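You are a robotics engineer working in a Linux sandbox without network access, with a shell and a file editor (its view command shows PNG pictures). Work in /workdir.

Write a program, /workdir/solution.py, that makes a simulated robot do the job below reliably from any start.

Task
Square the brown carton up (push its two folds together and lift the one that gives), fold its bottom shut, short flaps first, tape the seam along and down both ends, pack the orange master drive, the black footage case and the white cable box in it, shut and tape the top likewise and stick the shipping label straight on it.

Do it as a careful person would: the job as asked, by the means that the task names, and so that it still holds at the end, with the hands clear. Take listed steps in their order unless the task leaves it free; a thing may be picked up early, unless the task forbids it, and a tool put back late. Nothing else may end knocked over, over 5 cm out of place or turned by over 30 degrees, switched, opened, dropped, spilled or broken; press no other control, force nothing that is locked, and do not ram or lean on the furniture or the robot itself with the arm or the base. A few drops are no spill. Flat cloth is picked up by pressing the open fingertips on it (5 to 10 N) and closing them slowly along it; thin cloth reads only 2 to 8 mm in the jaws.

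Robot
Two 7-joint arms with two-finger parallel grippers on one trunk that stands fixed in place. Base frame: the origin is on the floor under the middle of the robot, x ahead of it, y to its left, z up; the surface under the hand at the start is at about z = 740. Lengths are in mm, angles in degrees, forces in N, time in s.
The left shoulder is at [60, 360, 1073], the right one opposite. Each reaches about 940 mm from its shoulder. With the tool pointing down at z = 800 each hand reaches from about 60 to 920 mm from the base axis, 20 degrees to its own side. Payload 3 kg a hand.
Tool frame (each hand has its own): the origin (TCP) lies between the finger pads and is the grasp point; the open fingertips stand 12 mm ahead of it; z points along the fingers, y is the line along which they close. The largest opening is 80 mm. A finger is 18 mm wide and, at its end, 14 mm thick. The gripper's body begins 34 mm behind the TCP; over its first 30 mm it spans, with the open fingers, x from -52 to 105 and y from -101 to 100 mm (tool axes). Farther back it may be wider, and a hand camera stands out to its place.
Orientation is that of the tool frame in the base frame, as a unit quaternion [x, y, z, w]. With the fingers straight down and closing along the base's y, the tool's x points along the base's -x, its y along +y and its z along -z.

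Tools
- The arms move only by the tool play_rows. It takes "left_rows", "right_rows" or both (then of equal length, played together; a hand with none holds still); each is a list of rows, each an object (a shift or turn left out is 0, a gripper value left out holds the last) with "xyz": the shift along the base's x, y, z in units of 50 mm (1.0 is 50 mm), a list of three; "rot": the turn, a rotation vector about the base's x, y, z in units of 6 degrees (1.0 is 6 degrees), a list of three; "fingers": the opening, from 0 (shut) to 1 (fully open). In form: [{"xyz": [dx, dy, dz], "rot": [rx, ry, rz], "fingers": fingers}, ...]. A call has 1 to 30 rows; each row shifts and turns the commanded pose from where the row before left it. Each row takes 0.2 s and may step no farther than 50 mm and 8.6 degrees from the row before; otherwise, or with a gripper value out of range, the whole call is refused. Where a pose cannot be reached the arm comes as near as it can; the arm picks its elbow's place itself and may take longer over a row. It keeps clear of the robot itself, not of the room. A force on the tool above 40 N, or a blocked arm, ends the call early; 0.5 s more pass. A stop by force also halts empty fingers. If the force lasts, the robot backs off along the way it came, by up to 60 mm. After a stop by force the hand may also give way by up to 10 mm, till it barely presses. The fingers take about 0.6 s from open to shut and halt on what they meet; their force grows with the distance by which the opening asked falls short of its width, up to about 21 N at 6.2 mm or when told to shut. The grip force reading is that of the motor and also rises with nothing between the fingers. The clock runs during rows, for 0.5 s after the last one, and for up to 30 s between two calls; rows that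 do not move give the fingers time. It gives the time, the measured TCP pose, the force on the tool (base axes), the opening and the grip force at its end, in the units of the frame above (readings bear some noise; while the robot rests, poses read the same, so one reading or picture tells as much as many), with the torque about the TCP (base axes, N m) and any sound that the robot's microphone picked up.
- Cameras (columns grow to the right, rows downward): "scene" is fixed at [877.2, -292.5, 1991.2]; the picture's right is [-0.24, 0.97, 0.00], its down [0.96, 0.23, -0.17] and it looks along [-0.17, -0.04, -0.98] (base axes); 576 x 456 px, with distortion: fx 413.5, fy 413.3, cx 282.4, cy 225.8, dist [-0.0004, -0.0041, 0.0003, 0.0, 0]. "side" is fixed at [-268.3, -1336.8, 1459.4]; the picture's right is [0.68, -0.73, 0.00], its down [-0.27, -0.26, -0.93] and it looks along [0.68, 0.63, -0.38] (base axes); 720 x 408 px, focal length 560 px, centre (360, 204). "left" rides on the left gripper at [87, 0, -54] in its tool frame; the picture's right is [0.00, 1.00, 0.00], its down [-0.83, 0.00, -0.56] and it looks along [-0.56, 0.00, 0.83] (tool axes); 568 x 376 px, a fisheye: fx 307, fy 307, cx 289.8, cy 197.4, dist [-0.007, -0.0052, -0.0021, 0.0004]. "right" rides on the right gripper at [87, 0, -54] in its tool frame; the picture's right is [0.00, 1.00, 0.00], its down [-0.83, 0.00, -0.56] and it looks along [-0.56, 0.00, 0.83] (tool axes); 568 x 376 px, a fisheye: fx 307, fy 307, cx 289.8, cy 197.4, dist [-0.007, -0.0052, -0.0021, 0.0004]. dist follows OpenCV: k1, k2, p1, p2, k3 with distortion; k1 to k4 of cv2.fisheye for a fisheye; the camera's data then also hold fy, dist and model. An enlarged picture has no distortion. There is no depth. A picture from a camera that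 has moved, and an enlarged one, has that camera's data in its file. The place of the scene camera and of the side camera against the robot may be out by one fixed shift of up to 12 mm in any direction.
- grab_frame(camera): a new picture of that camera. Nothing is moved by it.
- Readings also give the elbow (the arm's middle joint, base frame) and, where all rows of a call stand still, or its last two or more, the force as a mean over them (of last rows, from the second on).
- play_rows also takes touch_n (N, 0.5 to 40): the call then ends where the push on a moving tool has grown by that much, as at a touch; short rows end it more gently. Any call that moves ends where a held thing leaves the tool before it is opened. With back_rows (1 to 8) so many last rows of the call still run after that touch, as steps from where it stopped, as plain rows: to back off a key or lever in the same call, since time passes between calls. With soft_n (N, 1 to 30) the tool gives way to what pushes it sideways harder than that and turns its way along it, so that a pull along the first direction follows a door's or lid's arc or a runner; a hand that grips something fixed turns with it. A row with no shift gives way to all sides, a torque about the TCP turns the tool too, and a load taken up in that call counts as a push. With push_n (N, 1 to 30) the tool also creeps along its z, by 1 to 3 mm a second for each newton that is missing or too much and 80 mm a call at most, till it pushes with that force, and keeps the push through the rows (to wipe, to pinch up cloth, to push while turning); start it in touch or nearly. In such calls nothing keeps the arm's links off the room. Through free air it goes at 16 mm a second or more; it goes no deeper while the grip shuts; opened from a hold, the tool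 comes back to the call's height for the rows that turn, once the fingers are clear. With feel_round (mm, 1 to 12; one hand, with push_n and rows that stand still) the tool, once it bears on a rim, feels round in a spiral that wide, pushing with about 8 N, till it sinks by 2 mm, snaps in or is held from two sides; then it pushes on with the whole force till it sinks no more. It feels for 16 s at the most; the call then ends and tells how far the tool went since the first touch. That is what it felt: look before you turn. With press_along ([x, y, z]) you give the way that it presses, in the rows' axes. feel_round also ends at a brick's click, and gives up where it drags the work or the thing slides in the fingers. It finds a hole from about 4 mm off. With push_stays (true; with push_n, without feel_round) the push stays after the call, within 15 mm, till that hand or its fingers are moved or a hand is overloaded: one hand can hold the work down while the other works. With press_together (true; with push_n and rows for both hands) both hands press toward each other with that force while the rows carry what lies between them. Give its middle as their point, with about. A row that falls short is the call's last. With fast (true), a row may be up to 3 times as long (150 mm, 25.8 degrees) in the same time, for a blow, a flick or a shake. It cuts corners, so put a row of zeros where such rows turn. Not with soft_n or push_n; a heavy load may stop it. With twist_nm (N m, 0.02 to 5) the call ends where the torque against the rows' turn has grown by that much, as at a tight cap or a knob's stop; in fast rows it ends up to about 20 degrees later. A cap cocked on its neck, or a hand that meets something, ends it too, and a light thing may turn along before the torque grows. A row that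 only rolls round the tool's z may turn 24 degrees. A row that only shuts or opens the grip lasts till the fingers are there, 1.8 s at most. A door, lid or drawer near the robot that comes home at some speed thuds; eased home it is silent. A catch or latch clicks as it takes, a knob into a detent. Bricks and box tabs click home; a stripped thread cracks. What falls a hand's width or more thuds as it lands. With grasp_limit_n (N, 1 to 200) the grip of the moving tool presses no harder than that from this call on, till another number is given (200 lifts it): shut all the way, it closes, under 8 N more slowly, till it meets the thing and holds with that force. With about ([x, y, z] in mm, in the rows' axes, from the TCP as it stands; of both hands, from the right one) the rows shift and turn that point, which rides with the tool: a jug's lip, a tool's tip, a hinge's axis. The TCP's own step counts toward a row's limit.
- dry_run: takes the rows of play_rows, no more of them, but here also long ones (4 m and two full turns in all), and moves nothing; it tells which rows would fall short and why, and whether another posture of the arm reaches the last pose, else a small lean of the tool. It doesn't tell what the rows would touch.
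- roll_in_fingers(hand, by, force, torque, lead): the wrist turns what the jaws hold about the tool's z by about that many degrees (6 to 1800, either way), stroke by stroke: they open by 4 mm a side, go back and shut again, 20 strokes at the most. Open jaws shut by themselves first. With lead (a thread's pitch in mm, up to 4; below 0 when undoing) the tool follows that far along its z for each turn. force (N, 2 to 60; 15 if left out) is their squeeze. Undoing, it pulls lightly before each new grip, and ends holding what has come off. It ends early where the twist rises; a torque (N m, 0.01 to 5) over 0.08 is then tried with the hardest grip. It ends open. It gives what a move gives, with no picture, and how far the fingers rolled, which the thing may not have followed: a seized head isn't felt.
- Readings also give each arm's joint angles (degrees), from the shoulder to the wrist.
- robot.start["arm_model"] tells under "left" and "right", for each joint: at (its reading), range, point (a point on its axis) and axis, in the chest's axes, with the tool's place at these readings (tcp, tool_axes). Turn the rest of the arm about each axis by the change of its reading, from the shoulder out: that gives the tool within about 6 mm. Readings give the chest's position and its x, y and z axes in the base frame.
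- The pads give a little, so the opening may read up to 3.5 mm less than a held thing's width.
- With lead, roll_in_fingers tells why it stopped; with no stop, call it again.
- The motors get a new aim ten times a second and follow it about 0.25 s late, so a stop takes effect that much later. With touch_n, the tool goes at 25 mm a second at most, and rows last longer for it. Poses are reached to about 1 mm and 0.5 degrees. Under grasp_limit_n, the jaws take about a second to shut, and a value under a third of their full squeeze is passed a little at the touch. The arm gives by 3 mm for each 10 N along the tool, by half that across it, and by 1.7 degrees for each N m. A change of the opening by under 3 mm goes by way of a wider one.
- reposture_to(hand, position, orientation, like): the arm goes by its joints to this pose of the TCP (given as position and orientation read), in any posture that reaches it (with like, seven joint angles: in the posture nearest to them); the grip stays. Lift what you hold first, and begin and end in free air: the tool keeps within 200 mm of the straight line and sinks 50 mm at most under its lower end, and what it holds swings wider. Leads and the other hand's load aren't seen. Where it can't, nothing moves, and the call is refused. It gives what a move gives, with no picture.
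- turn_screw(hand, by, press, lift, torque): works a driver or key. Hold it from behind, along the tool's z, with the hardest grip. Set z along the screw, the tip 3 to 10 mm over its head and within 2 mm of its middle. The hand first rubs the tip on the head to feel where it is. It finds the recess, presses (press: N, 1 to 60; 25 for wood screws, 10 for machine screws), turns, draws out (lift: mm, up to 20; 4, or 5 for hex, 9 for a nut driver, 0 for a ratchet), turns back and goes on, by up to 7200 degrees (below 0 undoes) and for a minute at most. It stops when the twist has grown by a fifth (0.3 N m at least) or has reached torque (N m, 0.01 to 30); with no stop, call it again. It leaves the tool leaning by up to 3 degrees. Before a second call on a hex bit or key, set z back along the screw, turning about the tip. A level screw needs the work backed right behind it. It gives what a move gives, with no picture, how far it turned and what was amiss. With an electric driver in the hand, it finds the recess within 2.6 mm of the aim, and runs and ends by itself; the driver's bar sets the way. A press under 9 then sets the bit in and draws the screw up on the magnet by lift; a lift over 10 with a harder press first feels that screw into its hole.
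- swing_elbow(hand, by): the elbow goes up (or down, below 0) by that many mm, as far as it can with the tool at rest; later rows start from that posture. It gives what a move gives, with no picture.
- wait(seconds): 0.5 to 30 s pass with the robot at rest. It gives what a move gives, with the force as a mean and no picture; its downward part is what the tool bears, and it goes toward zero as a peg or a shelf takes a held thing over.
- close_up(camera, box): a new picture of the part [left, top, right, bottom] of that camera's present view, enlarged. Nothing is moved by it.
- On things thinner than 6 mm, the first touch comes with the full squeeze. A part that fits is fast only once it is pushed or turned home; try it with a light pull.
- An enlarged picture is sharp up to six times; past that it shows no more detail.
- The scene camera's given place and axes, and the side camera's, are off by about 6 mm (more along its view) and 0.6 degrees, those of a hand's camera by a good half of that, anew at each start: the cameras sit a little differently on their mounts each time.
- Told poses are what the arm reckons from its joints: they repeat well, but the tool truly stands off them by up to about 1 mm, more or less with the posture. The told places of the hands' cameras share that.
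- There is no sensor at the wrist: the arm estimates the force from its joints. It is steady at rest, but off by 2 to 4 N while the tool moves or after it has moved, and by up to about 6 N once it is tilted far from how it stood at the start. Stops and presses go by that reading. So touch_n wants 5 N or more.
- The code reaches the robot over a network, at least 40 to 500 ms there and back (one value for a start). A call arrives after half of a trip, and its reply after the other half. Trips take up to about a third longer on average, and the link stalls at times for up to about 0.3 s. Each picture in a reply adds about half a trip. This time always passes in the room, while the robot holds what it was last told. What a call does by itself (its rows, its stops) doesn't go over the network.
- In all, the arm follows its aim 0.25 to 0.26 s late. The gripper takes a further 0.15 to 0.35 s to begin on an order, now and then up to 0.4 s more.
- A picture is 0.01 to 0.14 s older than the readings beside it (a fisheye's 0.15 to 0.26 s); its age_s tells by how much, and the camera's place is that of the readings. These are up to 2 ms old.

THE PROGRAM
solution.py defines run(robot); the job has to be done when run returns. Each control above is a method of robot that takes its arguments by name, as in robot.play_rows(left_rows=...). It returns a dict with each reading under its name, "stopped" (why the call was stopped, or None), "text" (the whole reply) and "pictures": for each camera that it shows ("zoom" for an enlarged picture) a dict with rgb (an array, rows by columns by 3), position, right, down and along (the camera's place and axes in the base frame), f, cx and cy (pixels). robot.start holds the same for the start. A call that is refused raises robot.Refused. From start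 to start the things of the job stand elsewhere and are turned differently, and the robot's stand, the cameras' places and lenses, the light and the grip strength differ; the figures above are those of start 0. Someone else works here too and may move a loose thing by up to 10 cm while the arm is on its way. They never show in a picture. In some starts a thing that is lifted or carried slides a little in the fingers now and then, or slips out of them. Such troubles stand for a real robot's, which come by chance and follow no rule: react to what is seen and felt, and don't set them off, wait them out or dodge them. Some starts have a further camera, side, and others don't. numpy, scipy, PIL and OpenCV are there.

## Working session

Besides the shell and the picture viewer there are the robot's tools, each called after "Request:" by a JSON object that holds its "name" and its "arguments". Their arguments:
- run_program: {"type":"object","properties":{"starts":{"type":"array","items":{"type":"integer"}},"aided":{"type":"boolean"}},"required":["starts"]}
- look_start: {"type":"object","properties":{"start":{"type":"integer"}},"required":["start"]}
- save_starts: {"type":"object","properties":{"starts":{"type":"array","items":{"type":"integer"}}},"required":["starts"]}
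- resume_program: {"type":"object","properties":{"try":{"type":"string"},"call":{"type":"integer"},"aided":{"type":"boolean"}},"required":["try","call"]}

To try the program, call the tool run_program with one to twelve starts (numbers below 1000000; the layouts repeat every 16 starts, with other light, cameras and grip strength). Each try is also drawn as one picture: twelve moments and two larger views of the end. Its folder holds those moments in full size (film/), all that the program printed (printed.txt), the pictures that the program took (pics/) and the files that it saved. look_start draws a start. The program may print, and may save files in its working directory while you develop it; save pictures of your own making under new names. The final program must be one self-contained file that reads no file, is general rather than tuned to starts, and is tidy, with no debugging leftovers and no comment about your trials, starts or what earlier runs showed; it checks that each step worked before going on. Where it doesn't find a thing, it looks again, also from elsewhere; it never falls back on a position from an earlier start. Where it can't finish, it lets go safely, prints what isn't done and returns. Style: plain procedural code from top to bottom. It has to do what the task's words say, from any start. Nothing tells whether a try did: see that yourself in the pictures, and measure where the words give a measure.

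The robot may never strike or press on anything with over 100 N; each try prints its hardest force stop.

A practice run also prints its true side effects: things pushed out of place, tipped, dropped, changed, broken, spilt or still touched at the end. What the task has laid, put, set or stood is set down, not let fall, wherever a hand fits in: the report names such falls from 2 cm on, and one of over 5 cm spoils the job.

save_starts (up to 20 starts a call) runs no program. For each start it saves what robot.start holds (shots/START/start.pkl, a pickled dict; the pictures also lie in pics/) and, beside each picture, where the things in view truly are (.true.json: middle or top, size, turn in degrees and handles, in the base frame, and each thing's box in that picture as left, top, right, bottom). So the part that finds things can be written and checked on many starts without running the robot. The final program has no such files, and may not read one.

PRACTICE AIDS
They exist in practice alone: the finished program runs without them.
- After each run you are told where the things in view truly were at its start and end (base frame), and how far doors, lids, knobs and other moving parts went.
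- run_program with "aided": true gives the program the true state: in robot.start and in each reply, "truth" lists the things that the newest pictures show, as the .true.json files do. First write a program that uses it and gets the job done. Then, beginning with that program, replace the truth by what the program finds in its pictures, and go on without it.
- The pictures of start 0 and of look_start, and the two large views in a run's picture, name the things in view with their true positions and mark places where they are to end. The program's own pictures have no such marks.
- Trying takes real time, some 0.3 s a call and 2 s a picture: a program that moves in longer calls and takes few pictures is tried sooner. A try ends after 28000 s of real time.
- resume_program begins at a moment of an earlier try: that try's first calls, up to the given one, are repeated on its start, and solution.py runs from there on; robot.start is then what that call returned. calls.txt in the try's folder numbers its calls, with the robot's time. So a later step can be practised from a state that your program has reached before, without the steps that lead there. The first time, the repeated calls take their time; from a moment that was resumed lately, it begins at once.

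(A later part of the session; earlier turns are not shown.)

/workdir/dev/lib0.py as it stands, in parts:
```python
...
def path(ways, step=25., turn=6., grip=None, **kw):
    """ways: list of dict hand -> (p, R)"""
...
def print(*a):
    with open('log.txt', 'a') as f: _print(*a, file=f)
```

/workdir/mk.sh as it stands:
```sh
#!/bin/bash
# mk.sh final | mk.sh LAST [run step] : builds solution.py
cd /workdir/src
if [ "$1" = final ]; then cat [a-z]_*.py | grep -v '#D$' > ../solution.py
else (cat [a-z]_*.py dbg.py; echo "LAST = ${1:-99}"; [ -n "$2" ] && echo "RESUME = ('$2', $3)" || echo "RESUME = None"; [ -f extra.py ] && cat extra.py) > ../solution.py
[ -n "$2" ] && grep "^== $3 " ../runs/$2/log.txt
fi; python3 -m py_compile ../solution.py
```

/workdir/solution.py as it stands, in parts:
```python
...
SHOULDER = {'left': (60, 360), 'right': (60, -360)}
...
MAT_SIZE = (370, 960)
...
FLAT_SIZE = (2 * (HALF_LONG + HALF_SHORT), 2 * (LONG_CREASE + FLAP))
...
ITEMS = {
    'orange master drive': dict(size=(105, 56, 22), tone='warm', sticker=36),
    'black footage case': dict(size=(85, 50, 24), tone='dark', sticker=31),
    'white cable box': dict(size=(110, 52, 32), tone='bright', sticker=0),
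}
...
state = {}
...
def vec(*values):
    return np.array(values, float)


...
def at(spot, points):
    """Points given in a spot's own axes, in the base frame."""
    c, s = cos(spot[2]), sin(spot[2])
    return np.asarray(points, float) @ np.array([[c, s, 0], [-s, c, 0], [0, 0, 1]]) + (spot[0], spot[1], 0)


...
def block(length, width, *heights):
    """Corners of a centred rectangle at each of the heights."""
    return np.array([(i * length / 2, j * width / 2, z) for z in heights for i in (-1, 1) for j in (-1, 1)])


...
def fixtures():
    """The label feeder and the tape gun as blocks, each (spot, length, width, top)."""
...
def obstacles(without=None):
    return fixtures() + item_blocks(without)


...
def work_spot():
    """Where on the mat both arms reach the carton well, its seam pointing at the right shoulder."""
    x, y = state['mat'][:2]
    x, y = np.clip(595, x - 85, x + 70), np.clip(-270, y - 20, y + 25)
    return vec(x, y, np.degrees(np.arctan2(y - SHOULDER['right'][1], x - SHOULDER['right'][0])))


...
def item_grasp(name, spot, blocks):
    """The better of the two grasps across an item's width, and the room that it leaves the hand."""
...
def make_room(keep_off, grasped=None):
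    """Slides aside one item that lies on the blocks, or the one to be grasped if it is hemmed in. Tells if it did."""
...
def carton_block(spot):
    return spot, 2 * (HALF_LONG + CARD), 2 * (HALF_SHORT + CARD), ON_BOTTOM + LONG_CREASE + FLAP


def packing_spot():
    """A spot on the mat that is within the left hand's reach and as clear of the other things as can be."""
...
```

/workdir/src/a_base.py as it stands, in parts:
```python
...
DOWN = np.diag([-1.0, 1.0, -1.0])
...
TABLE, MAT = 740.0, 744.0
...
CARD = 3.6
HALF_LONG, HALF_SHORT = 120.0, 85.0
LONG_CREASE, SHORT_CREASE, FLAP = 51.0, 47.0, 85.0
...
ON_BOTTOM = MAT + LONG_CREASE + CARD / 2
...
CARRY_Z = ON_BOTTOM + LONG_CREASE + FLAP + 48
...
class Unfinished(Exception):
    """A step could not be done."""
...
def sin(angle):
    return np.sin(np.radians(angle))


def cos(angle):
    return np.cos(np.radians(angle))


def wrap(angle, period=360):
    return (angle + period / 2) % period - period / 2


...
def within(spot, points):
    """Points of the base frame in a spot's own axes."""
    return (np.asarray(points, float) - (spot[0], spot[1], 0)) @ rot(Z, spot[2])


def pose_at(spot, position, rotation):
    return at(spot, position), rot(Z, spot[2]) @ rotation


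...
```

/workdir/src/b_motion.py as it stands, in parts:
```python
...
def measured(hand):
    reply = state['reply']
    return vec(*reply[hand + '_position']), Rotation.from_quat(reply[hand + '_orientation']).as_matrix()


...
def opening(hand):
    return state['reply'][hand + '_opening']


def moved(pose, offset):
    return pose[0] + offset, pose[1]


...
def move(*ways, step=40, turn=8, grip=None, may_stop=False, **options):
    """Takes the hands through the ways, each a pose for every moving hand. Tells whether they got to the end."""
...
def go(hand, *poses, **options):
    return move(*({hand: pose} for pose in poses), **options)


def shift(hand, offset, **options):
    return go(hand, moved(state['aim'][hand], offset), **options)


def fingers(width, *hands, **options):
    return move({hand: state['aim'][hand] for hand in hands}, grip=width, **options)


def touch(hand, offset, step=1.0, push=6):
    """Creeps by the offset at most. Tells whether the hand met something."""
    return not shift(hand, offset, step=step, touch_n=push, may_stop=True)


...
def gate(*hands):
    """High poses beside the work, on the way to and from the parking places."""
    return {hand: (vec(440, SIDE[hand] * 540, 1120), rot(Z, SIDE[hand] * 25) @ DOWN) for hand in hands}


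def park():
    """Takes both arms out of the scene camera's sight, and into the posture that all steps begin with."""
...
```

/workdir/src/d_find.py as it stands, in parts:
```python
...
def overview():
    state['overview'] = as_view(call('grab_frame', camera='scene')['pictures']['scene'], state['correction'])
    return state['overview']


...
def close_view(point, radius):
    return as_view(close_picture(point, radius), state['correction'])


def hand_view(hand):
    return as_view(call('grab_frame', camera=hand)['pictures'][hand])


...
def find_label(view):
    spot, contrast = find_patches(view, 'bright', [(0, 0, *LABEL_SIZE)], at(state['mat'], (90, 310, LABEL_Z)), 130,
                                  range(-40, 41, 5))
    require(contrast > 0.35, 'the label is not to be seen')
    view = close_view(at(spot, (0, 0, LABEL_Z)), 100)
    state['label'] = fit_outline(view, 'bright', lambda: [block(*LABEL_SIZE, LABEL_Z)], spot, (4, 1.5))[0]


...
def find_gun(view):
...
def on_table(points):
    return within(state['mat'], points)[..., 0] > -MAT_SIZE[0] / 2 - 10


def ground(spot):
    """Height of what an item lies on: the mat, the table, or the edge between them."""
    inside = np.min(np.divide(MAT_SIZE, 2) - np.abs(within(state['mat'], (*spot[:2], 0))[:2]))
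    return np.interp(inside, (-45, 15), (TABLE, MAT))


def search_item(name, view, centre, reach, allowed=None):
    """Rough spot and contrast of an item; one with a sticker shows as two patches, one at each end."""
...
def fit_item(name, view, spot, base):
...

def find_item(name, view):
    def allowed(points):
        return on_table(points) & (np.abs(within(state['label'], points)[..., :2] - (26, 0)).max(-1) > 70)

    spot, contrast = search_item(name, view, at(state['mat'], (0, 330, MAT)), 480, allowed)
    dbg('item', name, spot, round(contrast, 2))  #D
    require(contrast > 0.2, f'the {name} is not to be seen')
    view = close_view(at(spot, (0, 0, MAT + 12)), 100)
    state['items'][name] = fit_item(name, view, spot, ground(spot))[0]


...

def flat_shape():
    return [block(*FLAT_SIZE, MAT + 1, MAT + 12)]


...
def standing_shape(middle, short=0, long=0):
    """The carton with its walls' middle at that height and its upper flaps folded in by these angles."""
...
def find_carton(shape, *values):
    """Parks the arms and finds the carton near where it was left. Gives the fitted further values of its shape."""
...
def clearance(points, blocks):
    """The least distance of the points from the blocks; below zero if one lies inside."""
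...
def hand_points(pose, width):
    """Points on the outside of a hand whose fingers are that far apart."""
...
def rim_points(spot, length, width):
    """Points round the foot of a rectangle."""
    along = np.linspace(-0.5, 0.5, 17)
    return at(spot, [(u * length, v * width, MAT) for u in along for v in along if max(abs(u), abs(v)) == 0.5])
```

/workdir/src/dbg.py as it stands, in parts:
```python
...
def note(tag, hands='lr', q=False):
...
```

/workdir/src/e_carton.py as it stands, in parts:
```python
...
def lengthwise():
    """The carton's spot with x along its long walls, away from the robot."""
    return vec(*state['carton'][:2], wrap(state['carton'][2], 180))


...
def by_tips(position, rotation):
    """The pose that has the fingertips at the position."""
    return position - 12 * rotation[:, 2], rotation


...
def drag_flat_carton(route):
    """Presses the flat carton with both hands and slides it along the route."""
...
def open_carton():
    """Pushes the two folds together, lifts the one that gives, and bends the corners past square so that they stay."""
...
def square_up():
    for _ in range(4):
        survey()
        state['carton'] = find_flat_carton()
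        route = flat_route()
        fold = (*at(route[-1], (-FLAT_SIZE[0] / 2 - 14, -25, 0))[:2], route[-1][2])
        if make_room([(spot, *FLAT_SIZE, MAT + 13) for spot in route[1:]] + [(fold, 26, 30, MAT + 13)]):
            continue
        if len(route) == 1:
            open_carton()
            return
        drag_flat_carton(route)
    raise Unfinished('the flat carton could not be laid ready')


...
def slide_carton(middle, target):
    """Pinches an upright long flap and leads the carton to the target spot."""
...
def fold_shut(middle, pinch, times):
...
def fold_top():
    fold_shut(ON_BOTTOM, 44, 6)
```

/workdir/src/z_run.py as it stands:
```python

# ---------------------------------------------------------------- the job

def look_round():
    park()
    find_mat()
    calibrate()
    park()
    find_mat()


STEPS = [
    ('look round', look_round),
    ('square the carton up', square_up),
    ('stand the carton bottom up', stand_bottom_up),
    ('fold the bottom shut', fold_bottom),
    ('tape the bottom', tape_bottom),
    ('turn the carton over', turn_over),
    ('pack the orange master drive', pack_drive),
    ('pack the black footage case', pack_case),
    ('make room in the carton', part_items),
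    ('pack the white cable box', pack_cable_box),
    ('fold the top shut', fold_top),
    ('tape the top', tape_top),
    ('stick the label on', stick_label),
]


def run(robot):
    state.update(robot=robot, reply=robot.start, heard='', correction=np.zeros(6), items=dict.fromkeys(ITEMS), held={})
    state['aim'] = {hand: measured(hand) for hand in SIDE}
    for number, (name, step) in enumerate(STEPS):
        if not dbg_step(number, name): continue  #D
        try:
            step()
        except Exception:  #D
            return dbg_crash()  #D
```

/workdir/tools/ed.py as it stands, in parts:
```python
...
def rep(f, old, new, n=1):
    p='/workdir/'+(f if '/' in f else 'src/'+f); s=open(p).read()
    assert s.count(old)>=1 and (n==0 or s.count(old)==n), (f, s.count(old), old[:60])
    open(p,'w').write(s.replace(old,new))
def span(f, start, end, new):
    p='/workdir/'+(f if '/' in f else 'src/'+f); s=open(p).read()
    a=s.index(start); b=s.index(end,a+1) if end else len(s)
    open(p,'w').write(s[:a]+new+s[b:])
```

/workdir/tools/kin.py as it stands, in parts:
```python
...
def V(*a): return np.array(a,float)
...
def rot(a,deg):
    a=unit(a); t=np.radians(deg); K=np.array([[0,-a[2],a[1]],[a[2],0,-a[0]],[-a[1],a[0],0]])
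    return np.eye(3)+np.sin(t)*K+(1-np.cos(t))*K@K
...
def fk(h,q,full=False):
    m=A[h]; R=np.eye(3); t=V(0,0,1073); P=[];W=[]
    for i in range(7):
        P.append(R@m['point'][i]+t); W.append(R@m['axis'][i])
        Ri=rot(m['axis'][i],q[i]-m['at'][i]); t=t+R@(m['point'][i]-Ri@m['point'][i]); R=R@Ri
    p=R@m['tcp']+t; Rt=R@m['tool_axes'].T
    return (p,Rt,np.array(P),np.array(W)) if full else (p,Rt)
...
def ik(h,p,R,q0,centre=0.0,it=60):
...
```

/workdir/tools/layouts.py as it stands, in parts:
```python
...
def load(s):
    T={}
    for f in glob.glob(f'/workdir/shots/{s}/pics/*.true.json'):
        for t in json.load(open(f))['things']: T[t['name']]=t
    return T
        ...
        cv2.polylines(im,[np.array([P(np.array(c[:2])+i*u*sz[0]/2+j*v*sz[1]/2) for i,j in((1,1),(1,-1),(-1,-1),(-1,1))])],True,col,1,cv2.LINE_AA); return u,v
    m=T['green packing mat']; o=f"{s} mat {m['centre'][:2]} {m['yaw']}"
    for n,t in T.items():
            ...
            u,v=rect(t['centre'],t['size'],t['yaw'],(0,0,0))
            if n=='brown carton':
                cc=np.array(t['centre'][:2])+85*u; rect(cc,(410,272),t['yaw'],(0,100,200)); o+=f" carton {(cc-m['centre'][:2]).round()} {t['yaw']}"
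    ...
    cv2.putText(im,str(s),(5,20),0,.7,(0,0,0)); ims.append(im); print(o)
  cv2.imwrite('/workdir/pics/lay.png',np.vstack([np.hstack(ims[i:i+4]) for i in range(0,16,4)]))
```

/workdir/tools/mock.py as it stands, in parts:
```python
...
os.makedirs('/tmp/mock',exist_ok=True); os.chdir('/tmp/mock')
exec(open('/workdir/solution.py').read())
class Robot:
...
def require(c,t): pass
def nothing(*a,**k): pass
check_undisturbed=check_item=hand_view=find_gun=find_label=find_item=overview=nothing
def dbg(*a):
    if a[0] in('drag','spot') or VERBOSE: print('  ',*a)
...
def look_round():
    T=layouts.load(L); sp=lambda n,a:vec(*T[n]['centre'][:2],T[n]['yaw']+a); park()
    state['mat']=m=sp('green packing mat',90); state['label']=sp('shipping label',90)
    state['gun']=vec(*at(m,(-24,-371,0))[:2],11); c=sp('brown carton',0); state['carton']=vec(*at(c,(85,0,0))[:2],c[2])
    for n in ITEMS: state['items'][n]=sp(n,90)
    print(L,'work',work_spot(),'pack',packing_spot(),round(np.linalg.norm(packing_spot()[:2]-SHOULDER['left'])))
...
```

View /workdir/pics/m.png

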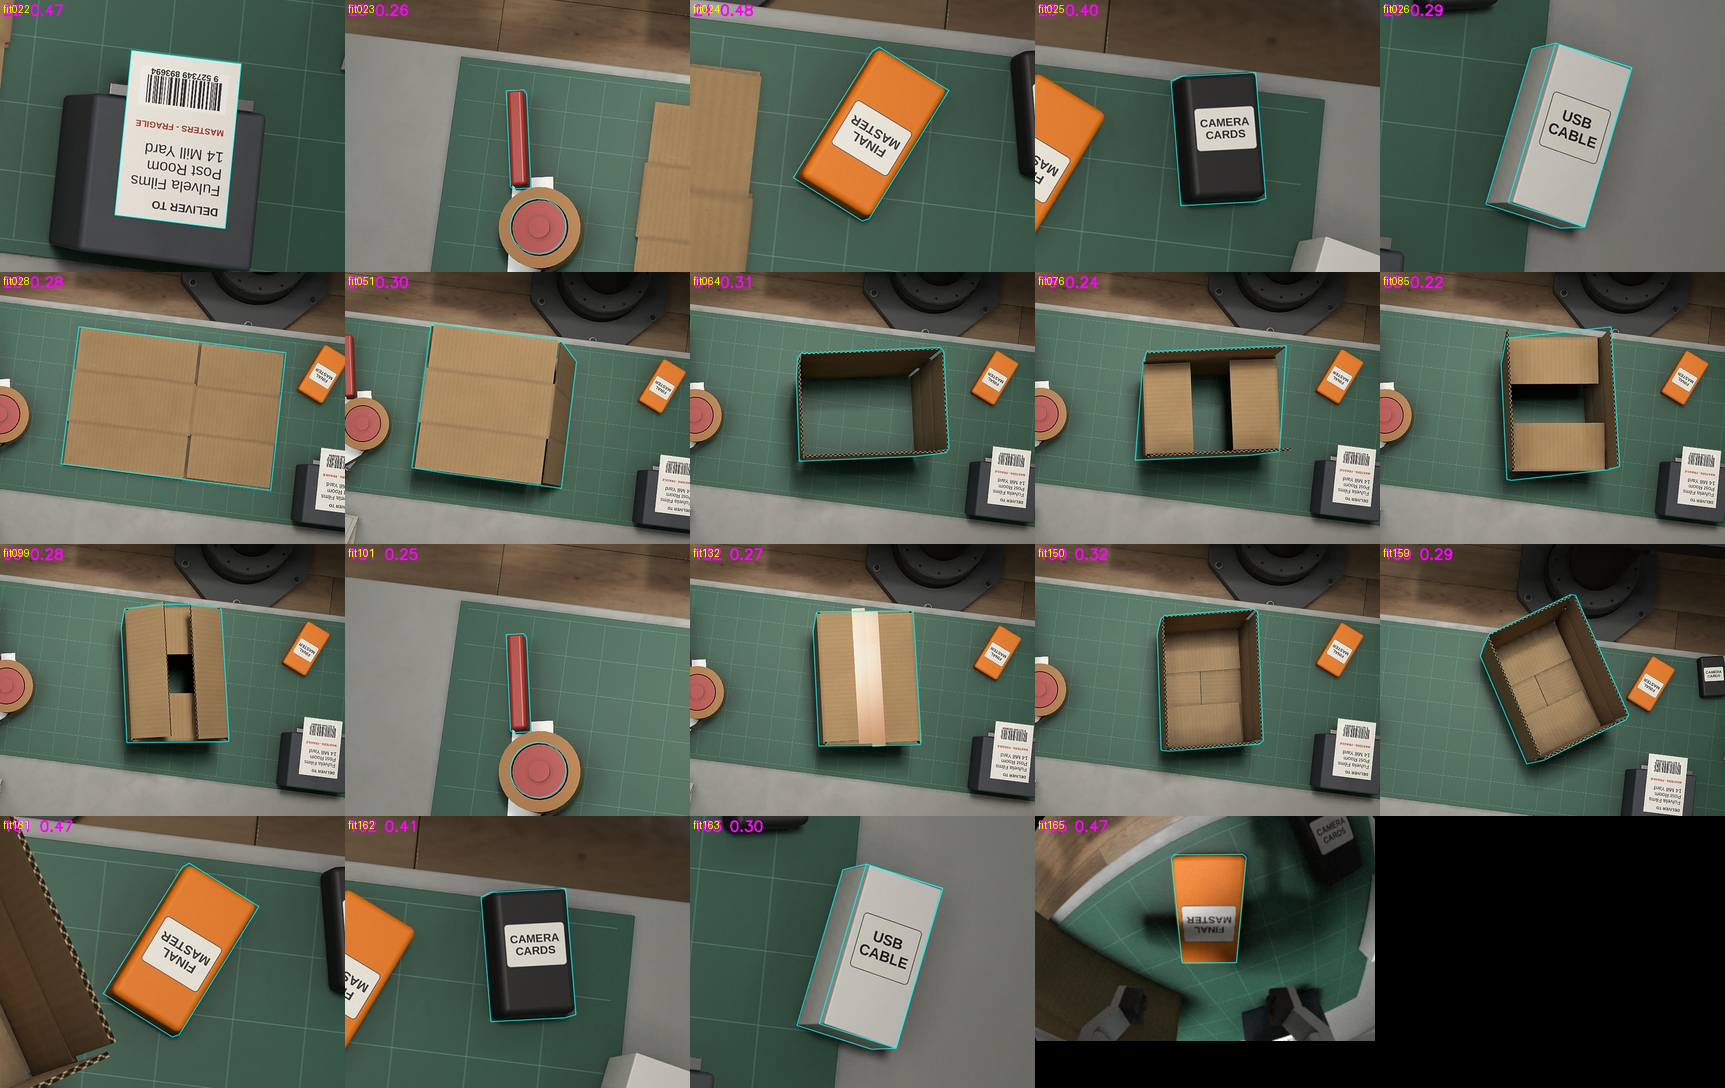

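```bash
cd /workdir && cat > /tmp/w.py <<'E'
import sys; sys.path.insert(0,'/workdir/tools')
from kin import *
def clear(q,spot,h='left'):
    p,R,P,W=fk(h,q,True)
    # wrist centre = intersection of axis 5 and 6
    a=np.linalg.lstsq(np.column_stack([W[4],-W[5]]),P[5]-P[4],rcond=None)[0]; c=P[4]+a[0]*W[4]
    fore=W[4]*np.sign((P[3]-c)@W[4])
    Rz=rot(Z,spot[2]); o=V(spot[0],spot[1],0)
    E=np.array([(x,s*86.8,932.8) for x in np.arange(-118,119,4) for s in(-1,1)]+[(s*121.8,y,928.8) for y in np.arange(-82,83,4) for s in(-1,1)])@Rz.T+o
    out=[]
    for sg in (1,-1):
        S=[(c+sg*W[5]*t,50) for t in range(-10,71,10)]+[(c+sg*W[5]*(70+t/13)+fore*t,50-t*20/130) for t in range(0,131,10)]
        out.append(min(np.linalg.norm(E-s,axis=1).min()-r for s,r in S))
    return np.round(out,1),(c-o)@Rz,fore@Rz*100
if __name__=='__main__':
    print(clear([33,65,34,64,-63,66,21],(520.6,-212.9,30.1)))
    for xy in ((521,-213),(540,-230),(560,-240)):
      for yaw in (10,30,45):
        for t in (0,5,7):
            spot=(*xy,yaw); Rz=rot(Z,yaw)
            R=Rz@rot(X,t)@rot(Z,-90)@DOWN
            q,ok=ik('left',V(*xy,0)+Rz@V(0,-29+t*1.2,981),R,[10,50,20,70,0,60,0],centre=.15)
            q2,ok2=ik('left',V(*xy,0)+Rz@V(0,-29+t*1.2,769),R,q,centre=.15)
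            print(spot,t,ok,q,ok2,q2,*clear(q2,spot))
E
python3 /tmp/w.py
```

```text
(array([34.,  5.]), array([ -15.,   54., 1015.]), array([13., 86., 49.]))
(521, -213, 10) 0 True [ 51.  45.   2.  64.  -1.  71. -27.] True [ 52.  63.   0.  65.  -0.  52. -28.] [-6.  1.] [-41.  49. 976.] [-37.  70.  61.]
(521, -213, 10) 5 True [ 52.  49.   2.  57.  -4.  79. -26.] True [ 52.  65.   0.  60.  -3.  60. -26.] [5. 4.] [-39.  38. 982.] [-38.  73.  57.]
(521, -213, 10) 7 True [ 52.  50.   2.  54.  -4.  82. -26.] True [ 53.  66.   0.  57.  -4.  63. -25.] [10.  6.] [-38.  33. 984.] [-38.  74.  55.]
(521, -213, 30) 0 True [51. 46.  2. 62. -1. 72. -8.] True [51. 63.  0. 64. -0. 53. -8.] [-3.  1.] [-13.  58. 976.] [-12.  79.  60.]
(521, -213, 30) 5 True [51. 50.  1. 54. -2. 80. -8.] True [51. 66.  0. 57. -1. 62. -8.] [10. 14.] [-12.  46. 983.] [-12.  83.  55.]
(521, -213, 30) 7 True [51. 52.  1. 50. -2. 84. -8.] True [52. 68.  0. 54. -1. 65. -8.] [15. 18.] [-12.  41. 985.] [-12.  84.  53.]
(521, -213, 45) 0 True [50. 46.  1. 62. -1. 72.  6.] True [51. 63.  0. 63. -0. 53.  6.] [ 1. -2.] [  9.  59. 976.] [ 8. 80. 60.]
(521, -213, 45) 5 True [50. 50.  1. 54. -0. 81.  6.] True [51. 66.  0. 57.  0. 62.  6.] [14. 11.] [  9.  46. 983.] [ 9. 83. 55.]
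(521, -213, 45) 7 True [50. 52.  1. 50. -0. 84.  6.] True [51. 68.  0. 54.  1. 65.  6.] [19. 16.] [  8.  41. 985.] [ 9. 85. 53.]
(540, -230, 10) 0 True [ 51.  55.   2.  48.  -1.  78. -28.] True [ 52.  71.   0.  50.  -0.  59. -28.] [-6.  1.] [-41.  49. 976.] [-40.  76.  51.]
(540, -230, 10) 5 True [ 52.  64.   1.  29.  -3.  91. -27.] True [ 52.  76.   0.  40.  -3.  69. -27.] [5. 4.] [-40.  37. 982.] [-42.  80.  43.]
(540, -230, 10) 7 False [ 53.  64.  -3.  29.  -1.  93. -28.] True [ 52.  80.  -0.  31.  -3.  75. -27.] [10.  5.] [-40.  32. 984.] [-43.  83.  36.]
(540, -230, 30) 0 True [51. 56.  1. 45. -1. 79. -8.] True [51. 72.  0. 47. -0. 61. -9.] [-3.  1.] [-13.  58. 976.] [-13.  86.  49.]
(540, -230, 30) 5 False [52. 57. -0. 42. -0. 86. -9.] True [51. 81. -0. 30. -1. 74. -8.] [10. 14.] [-13.  46. 983.] [-14.  92.  35.]
(540, -230, 30) 7 False [52. 66. -1. 26. -0. 95. -9.] False [52. 74. -1. 42. -0. 71. -8.] [10. 14.] [-15.  51. 986.] [-14.  89.  44.]
(540, -230, 45) 0 True [50. 56.  1. 45. -1. 79.  6.] True [51. 72.  0. 47. -0. 61.  6.] [ 1. -2.] [  9.  59. 976.] [ 9. 87. 49.]
(540, -230, 45) 5 False [50. 67.  1. 25. -0. 93.  6.] True [51. 83.  0. 27.  0. 76.  5.] [14. 11.] [  8.  46. 983.] [ 9. 94. 33.]
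(540, -230, 45) 7 False [ 50.  75.   1.  10.  -0. 102.   6.] False [50. 81.  1. 29. -0. 77.  6.] [16. 14.] [  9.  46. 986.] [ 9. 93. 34.]
(560, -240, 10) 0 False [ 51.  68.   0.  25.  -0.  88. -29.] False [ 51.  74.   0.  43.  -0.  63. -29.] [-5.  0.] [-48.  59. 977.] [-43.  78.  45.]
(560, -240, 10) 5 False [ 52.  70.  -0.  20.  -2.  95. -28.] False [ 52.  84.  -2.  23.  -1.  77. -28.] [4. 3.] [-49.  50. 984.] [-46.  84.  30.]
(560, -240, 10) 7 False [ 52.  70.  -0.  18.  -3.  97. -28.] False [ 52.  84.  -3.  24.  -1.  78. -28.] [7. 4.] [-51.  49. 986.] [-46.  84.  30.]
(560, -240, 30) 0 False [50. 68.  0. 25. -0. 88. -9.] False [50. 76.  0. 40. -0. 64. -9.] [-5. -3.] [-17.  71. 978.] [-15.  89.  44.]
(560, -240, 30) 5 False [50. 69.  1. 21. -2. 95. -9.] False [51. 84. -0. 23. -0. 77. -9.] [4. 6.] [-17.  65. 985.] [-16.  94.  30.]
(560, -240, 30) 7 False [51. 70.  1. 19. -2. 98. -9.] False [51. 81. -1. 30. -0. 77. -9.] [8. 9.] [-18.  65. 988.] [-15.  93.  34.]
(560, -240, 45) 0 False [50. 67.  0. 25. -0. 88.  5.] False [50. 76.  0. 40. -0. 64.  5.] [-3. -4.] [  9.  73. 978.] [ 8. 90. 44.]
(560, -240, 45) 5 False [50. 69.  2. 22. -1. 95.  5.] False [50. 84.  1. 23. -0. 77.  5.] [6. 5.] [  9.  67. 985.] [ 8. 95. 30.]
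(560, -240, 45) 7 False [49. 69.  2. 20. -2. 97.  5.] False [50. 80.  1. 30. -0. 77.  5.] [9. 8.] [ 10.  66. 988.] [ 8. 93. 35.]
```

```bash
cd /workdir && cat tools/layouts.py; cat > /tmp/l.py <<'E'
import sys; sys.path.insert(0,'/workdir/tools')
import layouts, numpy as np, cv2
exec(open('/workdir/solution.py').read())
S=0.5; tiles=[]
for L in range(16):
    T=layouts.load(L); sp=lambda n,a:vec(*T[n]['centre'][:2],T[n]['yaw']+a)
    state['items']={}; state['mat']=m=sp('green packing mat',90); state['label']=sp('shipping label',90)
    state['gun']=vec(*at(m,(-24,-371,0))[:2],11); c=sp('brown carton',0); state['carton']=vec(*at(c,(85,0,0))[:2],c[2])
    for n in ITEMS: state['items'][n]=sp(n,90)
    im=np.full((330,480,3),200,np.uint8)
    def px(p): return np.round(np.c_[(450-p[:,1])*S,(930-p[:,0])*S]).astype(np.int32)
    def rect(s,l,w,col,th=-1):
        h=cv2.convexHull(px(at(s,block(l,w,0)))); cv2.fillPoly(im,[h],col) if th<0 else cv2.polylines(im,[h],True,col,th)
    rect(m,*MAT_SIZE,(90,140,70)); rect(state['carton'],*FLAT_SIZE,(90,150,190),1)
    for b in fixtures()[:2]: rect(*b[:3],(90,70,70))
    for n,col in zip(ITEMS,((0,120,255),(0,0,0),(255,255,255))): rect(state['items'][n],*ITEMS[n]['size'][:2],col)
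    ps=packing_spot(); rect(ps,247,177,(0,0,255),1); rect(work_spot(),247,177,(255,0,0),1)
    cv2.circle(im,tuple(px(np.array([[60,360]]))[0]),int(735*S),(255,0,255),1)
    cv2.circle(im,tuple(px(np.array([[60,-360]]))[0]),int(780*S),(0,255,255),1)
    cv2.putText(im,str(L),(5,25),0,.8,(0,0,0),2); tiles.append(im)
    out=[]
    for n in list(ITEMS):
        out.append((round(item_grasp(n,state['items'][n],obstacles(n)+[carton_block(ps)])[0]),round(item_grasp(n,state['items'][n],obstacles(n))[0]),round(np.linalg.norm(state['items'][n][:2]-SHOULDER['right'])))); del state['items'][n]
    print(L,m[:2],ps,out)
cv2.imwrite('/workdir/pics/lay.png',np.vstack([np.hstack(tiles[i:i+4]) for i in range(0,16,4)]))
E
python3 /tmp/l.py
```

```text
import json,glob,numpy as np,cv2
def load(s):
    T={}
    for f in glob.glob(f'/workdir/shots/{s}/pics/*.true.json'):
        for t in json.load(open(f))['things']: T[t['name']]=t
    return T
if __name__=='__main__':
  ims=[]
  for s in range(16):
    T=load(s); im=np.full((330,460,3),255,np.uint8)
    def P(p): return (int(200-p[1]*.3),int(370-p[0]*.3))
    def rect(c,sz,yaw,col):
        a=np.radians(yaw); u=np.array([np.cos(a),np.sin(a)]); v=np.array([-u[1],u[0]])
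        cv2.polylines(im,[np.array([P(np.array(c[:2])+i*u*sz[0]/2+j*v*sz[1]/2) for i,j in((1,1),(1,-1),(-1,-1),(-1,1))])],True,col,1,cv2.LINE_AA); return u,v
    m=T['green packing mat']; o=f"{s} mat {m['centre'][:2]} {m['yaw']}"
    for n,t in T.items():
        if 'size' in t and 'centre' in t:
            u,v=rect(t['centre'],t['size'],t['yaw'],(0,0,0))
            if n=='brown carton':
                cc=np.array(t['centre'][:2])+85*u; rect(cc,(410,272),t['yaw'],(0,100,200)); o+=f" carton {(cc-m['centre'][:2]).round()} {t['yaw']}"
            if n=='red tape gun': o+=f" gun {(np.array(t['centre'])-m['centre'])[:2]} {t['yaw']}"
            if n=='label feeder': o+=f" feeder {(np.array(t['centre'])-m['centre'])[:2]} {t['yaw']}"
    cv2.circle(im,P((60,360)),int(805*.3),(255,0,0)); cv2.circle(im,P((60,-360)),int(805*.3),(0,0,255))
    cv2.putText(im,str(s),(5,20),0,.7,(0,0,0)); ims.append(im); print(o)
  cv2.imwrite('/workdir/pics/lay.png',np.vstack([np.hstack(ims[i:i+4]) for i in range(0,16,4)]))
0 [ 637. -202.] [ 562. -172.   30.] [(15, 15, 644), (-15, -15, 843), (15, 15, 771)]
1 [ 495. -270.] [ 480. -240.   30.] [(-10, -10, 544), (-18, -18, 695), (15, 15, 749)]
2 [ 595. -270.] [ 520. -210.   30.] [(15, 15, 559), (15, 15, 629), (15, 15, 769)]
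3 [ 545. -170.] [ 560. -170.   30.] [(6, 6, 603), (15, 15, 922), (15, 15, 639)]
4 [ 695. -220.] [ 620. -115.   30.] [(-58, 15, 649), (15, 15, 700), (15, 15, 891)]
5 [ 545. -220.] [ 545. -190.   30.] [(15, 15, 810), (15, 15, 627), (15, 15, 705)]
6 [ 636. -219.] [ 561.8 -172.7   30. ] [(-16, 15, 631), (15, 15, 855), (15, 15, 736)]
7 [ 545. -320.] [ 470. -245.   30.] [(-18, 0, 498), (15, 15, 712), (15, 15, 554)]
8 [ 595. -170.] [ 565. -170.   30.] [(15, 15, 663), (15, 15, 629), (15, 15, 857)]
9 [ 545. -320.] [ 470. -245.   30.] [(-46, 15, 439), (-18, -18, 741), (15, 15, 619)]
10 [ 588. -157.] [ 573. -157.   30.] [(-3, -3, 890), (15, 15, 655), (15, 15, 770)]
11 [ 545. -304.] [ 470. -244.   30.] [(15, 15, 679), (15, 15, 520), (-9, -9, 649)]
12 [ 540. -268.] [ 494.2 -223.8   30. ] [(15, 15, 662), (-24, -24, 652), (15, 15, 765)]
13 [ 495. -270.] [ 480. -240.   30.] [(15, 15, 495), (15, 15, 789), (7, 7, 725)]
14 [ 537. -267.] [ 507.8 -221.5   30. ] [(-20, -20, 757), (15, 15, 555), (15, 15, 705)]
15 [ 595. -220.] [ 535. -190.   30.] [(15, 15, 742), (15, 15, 569), (15, 15, 850)]
```

View /workdir/pics/lay.png

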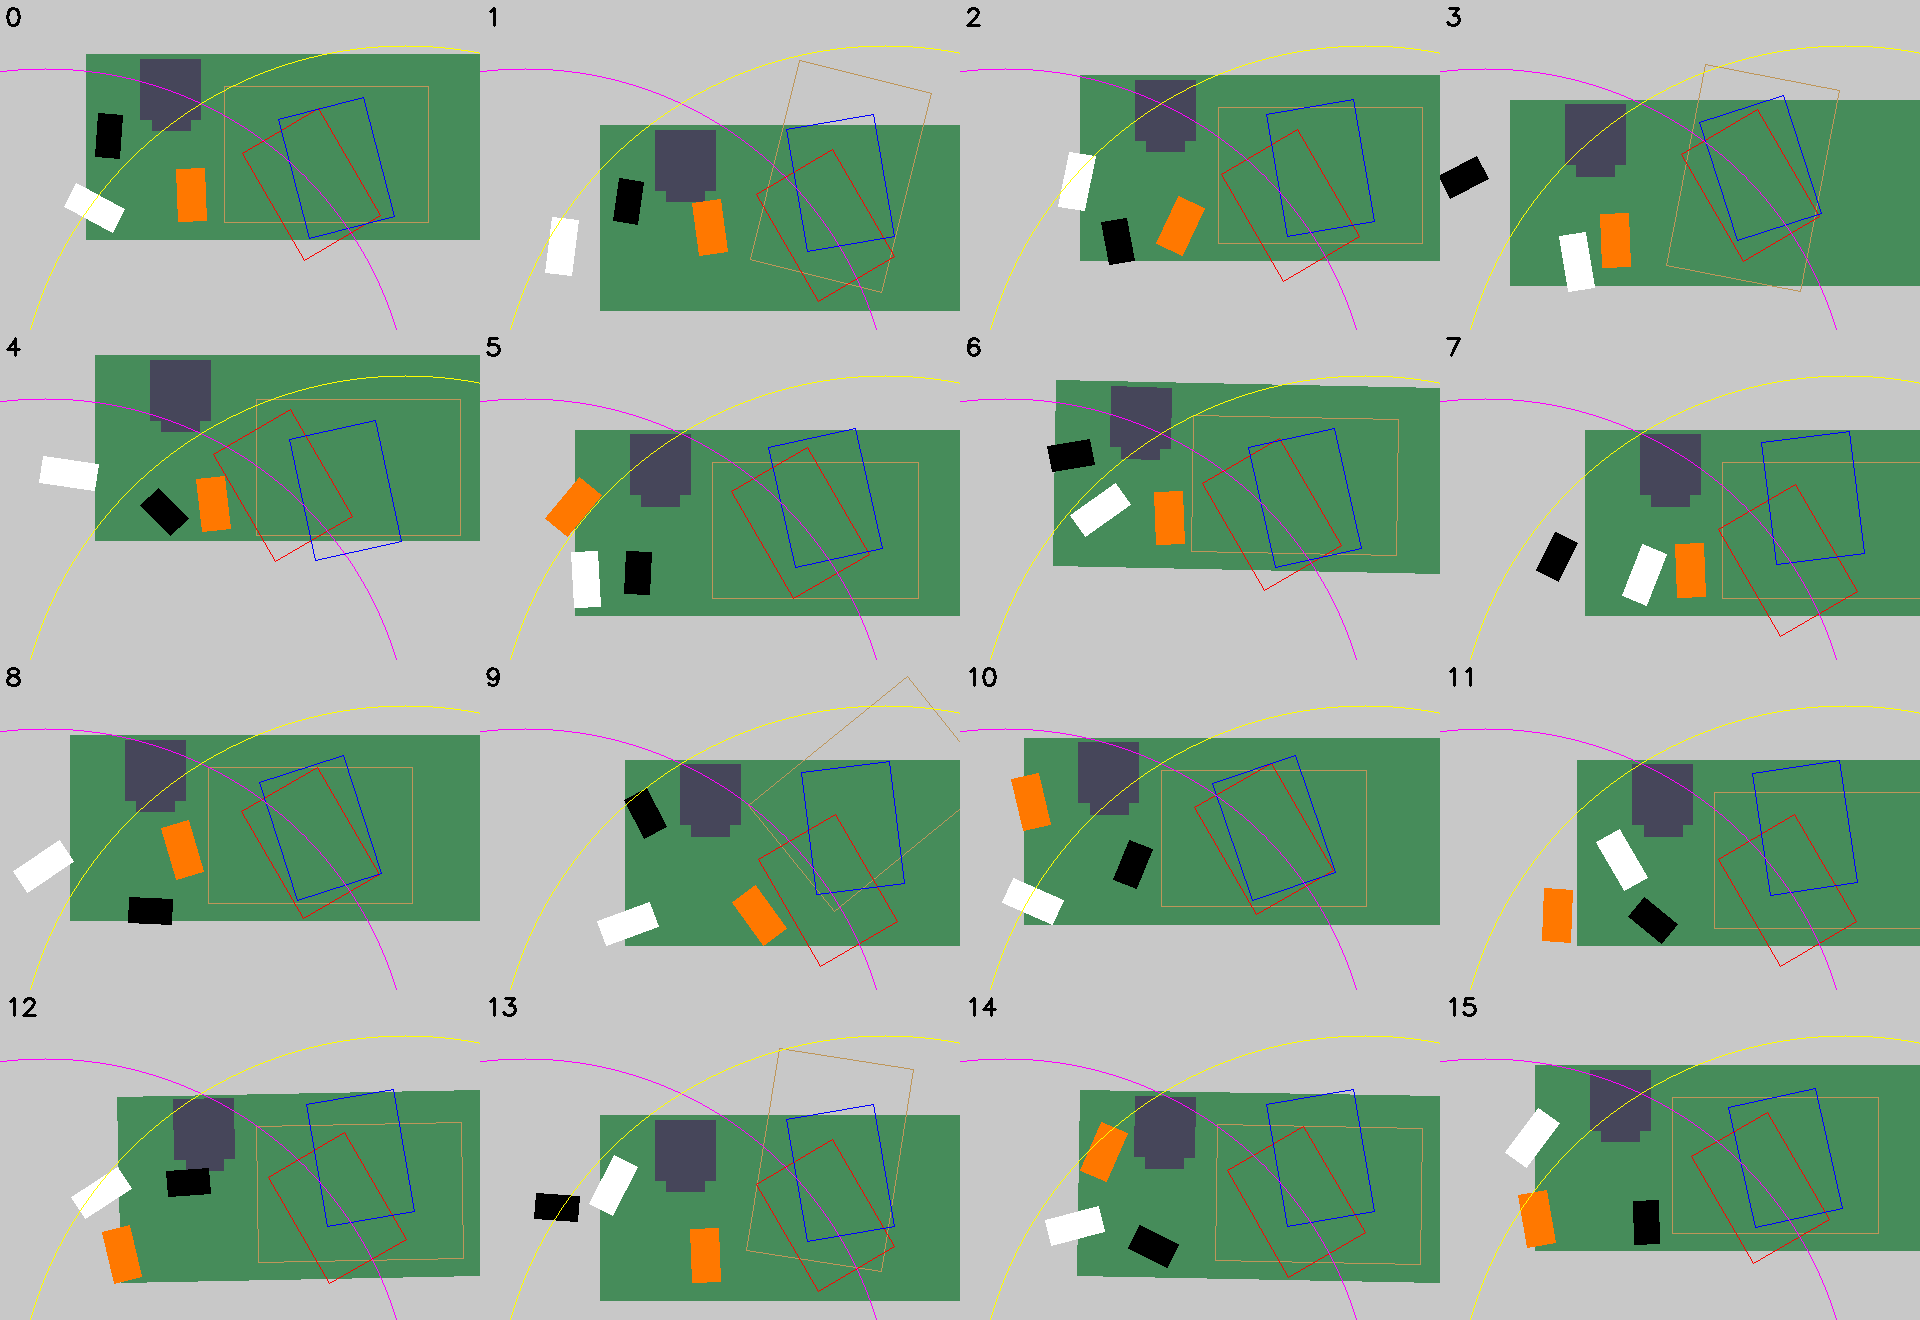

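```bash
cd /workdir
cp /tmp/w.py tools/wrist.py; cp /tmp/l.py tools/plan_plot.py
cat > src/g_pack.py <<'E'

# ---------------------------------------------------------------- packing

def holding(spot, top):
    """The left hand's pose on an item whose top is at that height. Its lean keeps the wrist above the carton's flaps."""
    return pose_at(spot, (10, 0, top - 1), rot(Y, 6) @ DOWN)


def item_grasp(name, spot, blocks):
    """The room that the better of the two grasps across an item's width leaves the hand, and that grasp."""
    _, width, height = ITEMS[name]['size']
    poses = [holding((*spot[:2], yaw), ground(spot) + height)
             for yaw in wrap(spot[2] + 60, 180) - 60 + np.array([0, 180, -180]) if -165 < yaw < 65]
    return max(((min(clearance(hand_points(pose, width + 18), blocks), 15), pose) for pose in poses), key=lambda way: way[0])


def check_item(name):
    """Raises unless the left hand's camera shows the item where it was found."""
    spot = state['items'][name]
    view = hand_view('left')
    seen, contrast = search_item(name, view, at(spot, ground(spot) * Z), 60)
    seen = fit_item(name, view, seen, ground(spot))[0]
    dbg('hand sees', seen - spot, round(contrast, 2))  #D
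    require(contrast > 0.1 and np.linalg.norm(seen[:2] - spot[:2]) < 12 and abs(wrap(seen[2] - spot[2], 180)) < 8,
            f'the {name} was moved meanwhile')


def overhead(pose):
    """The upright hand above the pose, high enough to carry an item over the flaps."""
    return vec(*pose[0][:2], CARRY_Z), pose[1] @ rot(Y, -4)


def carry_item(name, grasp, *way):
    """Picks an item up, takes it along the way and sets it down by feel at the way's end."""
    width = ITEMS[name]['size'][1]
    move(gate('left'), {'left': overhead(grasp)}, {'left': moved(grasp, 80 * Z)}, grip=width + 18)
    check_item(name)
    go('left', grasp, step=12)
    fingers(0, 'left')
    note('item', 'l')  #D
    require(abs(opening('left') - width + 1) < 5, f'the {name} is not in the hand')
    state['held']['left'] = grasp
    go('left', overhead(grasp), way[0], step=30, turn=6)
    note('over', 'l', q=True)  #D
    go('left', *way[1:-1], moved(way[-1], 8 * Z), step=8)
    note('low', 'l', q=True)  #D
    touch('left', -10 * Z, step=1)
    note('down', 'l')  #D
    fingers(width + 12, 'left')
    del state['held']['left']
    shift('left', 30 * Z, step=8)
    hand_view('left'); note('released', 'l')  #D
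    go('left', *way[-2::-1], step=15)


def drag_item(name, end, blocks):
    """Presses on an item with the shut fingers and slides it to the end spot."""
    start, height = state['items'][name], ITEMS[name]['size'][2]

    def press(spot, yaw, lean):
        return by_tips(at(spot, (ground(spot) + height + 9 * abs(sin(lean))) * Z), rot(Z, yaw) @ rot(Y, lean) @ DOWN)

    yaw, lean = max(((yaw, lean) for lean in (0, -12, 20, 35) for yaw in (0, -30, 30, -60, -90, 60, -120, -150)),
                    key=lambda how: min(15, *(clearance(hand_points(press(spot, *how), 0), blocks) for spot in np.linspace(start, end, 3))))
    dbg('drag', name, start, end, yaw, lean)  #D
    first = press(start, yaw, lean)
    move(gate('left'), {'left': moved(first, 200 * Z)}, {'left': moved(first, 70 * Z)}, grip=0)
    check_item(name)
    go('left', moved(first, 7 * Z), step=12)
    require(touch('left', -14 * Z, step=0.8, push=5), f'the {name} was not felt')
    level = (measured('left')[0][2] - first[0][2] - 1.5) * Z
    go('left', *(moved(press(spot, yaw, lean), level) for spot in np.linspace(start, end, 5)), step=8)
    note('dragged', 'l')  #D
    shift('left', 200 * Z)


def move_item_aside(name, keep_off, standing=()):
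    """Takes an item to the nearest place that is off the blocks and leaves room to grasp it; drags it if it is hemmed in."""
    start, (length, width, _) = state['items'][name], ITEMS[name]['size']
    blocks = obstacles(name) + list(standing)
    free, grasp = item_grasp(name, start, blocks)

    def room(end):
        rim = rim_points(end, length, width)
        if not on_table(rim - 15 * X).all() or np.linalg.norm(end[:2] - SHOULDER['left']) > 720:
            return -999
        at_end = min(item_grasp(name, end, blocks + keep_off)[0], clearance(rim, blocks + keep_off) - 5, 18)
        if free > 4:
            return at_end - 5 * (TABLE < ground(end) < MAT)
        on_the_way = min(clearance(rim_points(spot, length, width), blocks) for spot in np.linspace(start, end, 5)[1:])
        return at_end + 3 * min(item_grasp(name, end, blocks)[0] - 10, on_the_way, 5) - 20 * max(ground(end) - ground(start), 0)

    end = max((start + (distance * cos(angle), distance * sin(angle), 0)
               for distance in range(25, 400 if free > 4 else 180, 20) for angle in range(0, 360, 20)), key=room)
    dbg('spot', name, start, end, round(free), round(room(end)))  #D
    if free > 4:
        release = item_grasp(name, end, blocks + keep_off)[1]
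        carry_item(name, grasp, overhead(release), release)
    else:
        drag_item(name, end, blocks)
    state['items'][name] = end


def items_on(blocks):
    return [name for name, spot in state['items'].items() if clearance(rim_points(spot, *ITEMS[name]['size'][:2]), blocks) < 3]


def carton_block(spot):
    return spot, 2 * (HALF_LONG + CARD), 2 * (HALF_SHORT + CARD), ON_BOTTOM + LONG_CREASE + FLAP


def packing_spot():
    """The spot on the mat, nearest to the work spot, where the left hand reaches the carton's floor."""
    def merit(spot):
        room = clearance(rim_points(*carton_block(spot)[:3]), fixtures())
        return min(room, 40) - 3 * max(np.linalg.norm(spot[:2] - SHOULDER['left']) - 735, 0) - (spot[1] - spot[0] / 3) / 20

    return max((vec(*at(state['mat'], (x, y, 0))[:2], 32) for x in range(-75, 70, 5) for y in range(-30, 120, 5)), key=merit)


def pack_item(name):
    """Stacks an item in the middle of the carton, where the short flaps swing clear of it."""
    target = packing_spot()
    for _ in range(7):
        find_carton(standing_shape(ON_BOTTOM), 0)
        find_items(overview())
        spot = lengthwise()
        arrived = np.abs(spot - target).max() < 8
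        route = [carton_block(step) for step in np.linspace(spot, target, 1 if arrived else 4)]
        free, grasp = item_grasp(name, state['items'][name], obstacles(name) + route[-1:])
        in_the_way = ([] if arrived else items_on(route)) + ([] if free > 4 else [name])
        if in_the_way:
            move_item_aside(in_the_way[0], route, route[:1])
        elif not arrived:
            slide_carton(ON_BOTTOM, target)
        else:
            top = MAT + CARD + sum(item['size'][2] for other, item in ITEMS.items() if other == name or other not in state['items'])
            release = holding((*at(spot, -12 * Y)[:2], spot[2] - 90), top)
            entry = overhead(moved(release, rot(Z, spot[2]) @ (0, -5, 0)))
            carry_item(name, grasp, entry, moved(entry, -130 * Z), release)
            del state['items'][name]
            return
    raise Unfinished(f'there is no room to grasp the {name}')


def pack_drive():
    pack_item('orange master drive')


def pack_case():
    pack_item('black footage case')


def pack_cable_box():
    pack_item('white cable box')

E
PYTHONPATH=tools python3 - <<'E'
from ed import *
rep('src/z_run.py',"    ('make room in the carton', part_items),\n","")
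rep('src/e_carton.py',"""        if make_room([(spot, *FLAT_SIZE, MAT + 13) for spot in route[1:]] + [(fold, 26, 30, MAT + 13)]):
            continue
        if len(route) == 1:
            open_carton()
            return
        drag_flat_carton(route)
""","""        needed = [(spot, *FLAT_SIZE, MAT + 13) for spot in route[1:]] + [(fold, 26, 30, MAT + 13)]
        if items_on(needed):
            move_item_aside(items_on(needed)[0], needed, [(route[0], *FLAT_SIZE, MAT + 13)])
        elif len(route) > 1:
            drag_flat_carton(route)
        else:
            return open_carton()
""")
rep('src/e_carton.py',"fold_shut(ON_BOTTOM, 44, 6)","fold_shut(ON_BOTTOM, 20, 1)")
span('src/d_find.py','def find_item(name, view):','def flat_shape','''def find_items(view):
    """Finds the items that are still to be packed."""
    def allowed(points):
        return on_table(points) & (np.abs(within(state['label'], points)[..., :2] - (26, 0)).max(-1) > 70)

    for name in state['items']:
        spot, contrast = search_item(name, view, at(state['mat'], (0, 330, MAT)), 480, allowed)
        dbg('item', name, spot, round(contrast, 2))  #D
        require(contrast > 0.2, f'the {name} is not to be seen')
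        state['items'][name] = fit_item(name, close_view(at(spot, (0, 0, MAT + 12)), 100), spot, ground(spot))[0]


def survey():
    park()
    view = overview()
    find_label(view)
    find_gun(view)
    find_items(view)


''')
rep('tools/mock.py','find_item=overview','find_items=overview')
E
cat tools/ed.py; grep -n "def flat_shape" -B3 src/d_find.py; ./mk.sh 10 032_start2 6; time python3 tools/mock.py "range(16)" "[1,2,6,7,8]" | head -80
```

```text
"""from ed import *: rep(file, old, new) / span(file, start, end, new)"""
def rep(f, old, new, n=1):
    p='/workdir/'+(f if '/' in f else 'src/'+f); s=open(p).read()
    assert s.count(old)>=1 and (n==0 or s.count(old)==n), (f, s.count(old), old[:60])
    open(p,'w').write(s.replace(old,new))
def span(f, start, end, new):
    p='/workdir/'+(f if '/' in f else 'src/'+f); s=open(p).read()
    a=s.index(start); b=s.index(end,a+1) if end else len(s)
    open(p,'w').write(s[:a]+new+s[b:])
119-    find_items(view)
120-
121-
122:def flat_shape():
== 6 pack the orange master drive [call 146] t=381.8 real=592
0 work [ 595.  -222.    14.5] pack [ 567. -172.   32.] 735
   spot black footage case [659. 233.  -4.] [651.2 277.3  -4. ] -16 30
   drag black footage case [659. 233.  -4.] [651.2 277.3  -4. ] -30 0
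1 work [ 565.  -270.    10.1] pack [ 420. -280.   32.] 734
   spot orange master drive [476.  -9.   7.] [443.5  47.3   7. ] -12 30
   drag orange master drive [476.  -9.   7.] [443.5  47.3   7. ] 0 -12
   flat drag
   spot black footage case [528. 154.  -8.] [493.5 182.9  -8. ] -19 30
   drag black footage case [528. 154.  -8.] [493.5 182.9  -8. ] -30 0
2 work [ 595.  -270.     9.5] pack [ 520. -210.   32.] 732
3 work [ 595.  -190.    17.6] pack [ 535. -200.   32.] 734
   flat drag
4 work [ 610.  -240.    12.3] pack [ 620. -115.   32.] 734
   spot orange master drive [583.  24. 186.] [755.5 322.8 186. ] 15 15
5 work [ 595.  -240.    12.6] pack [ 470. -250.   32.] 735
6 work [ 595.  -239.    12.7] pack [ 561.8 -172.7   32. ] 732
   flat drag
   spot orange master drive [555.  32. 182.] [520.5  60.9 182. ] 15 15
7 work [ 595.  -295.     6.9] pack [ 470. -250.   32.] 735
   spot orange master drive [450. -50.   2.] [426.5 -58.6   2. ] 2 -2
   drag orange master drive [450. -50.   2.] [426.5 -58.6   2. ] 0 0
   spot orange master drive [426.5 -58.6   2. ] [599.  240.2   2. ] 15 15
8 work [ 595.  -190.    17.6] pack [ 535. -200.   32.] 734
   flat drag
9 work [ 595.  -295.     6.9] pack [ 470. -250.   32.] 735
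   spot orange master drive [ 420. -108.  215.] [427.8 -63.7 215. ] 15 15
   flat drag
   spot orange master drive [427.8 -63.7 215. ] [435.6 -19.4 215. ] 15 15
   spot black footage case [624. 120. 207.] [646.5 159.  207. ] -16 30
   drag black footage case [624. 120. 207.] [646.5 159.  207. ] -60 0
10 work [ 595.  -177.    18.9] pack [ 548. -187.   32.] 733
   flat drag
   spot orange master drive [647. 309.  13.] [659.5 330.7  13. ] -3 30
   drag orange master drive [647. 309.  13.] [659.5 330.7  13. ] -30 0
11 work [ 595.  -279.     8.6] pack [ 470. -249.   32.] 734
   spot white cable box [531.  87. 210.] [507.5  95.6 210. ] -7 30
   drag white cable box [531.  87. 210.] [507.5  95.6 210. ] 0 0
12 work [ 595.  -270.     9.5] pack [ 469.7 -249.2   32. ] 734
   spot black footage case [546.  74. -86.] [465.6 141.5 -86. ] -24 30
   drag black footage case [546.  74. -86.] [465.6 141.5 -86. ] 0 -12
13 work [ 565.  -270.    10.1] pack [ 420. -280.   32.] 734
   flat drag
14 work [ 595.  -270.     9.5] pack [ 467.3 -250.8   32. ] 734
   spot orange master drive [607. 163. -24.] [584.5 202.  -24. ] -22 30
   drag orange master drive [607. 163. -24.] [584.5 202.  -24. ] -60 -12
15 work [ 595.  -240.    12.6] pack [ 520. -210.   32.] 732
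sim time 232
real	0m57.574s
user	0m57.185s
sys	0m0.124s
```

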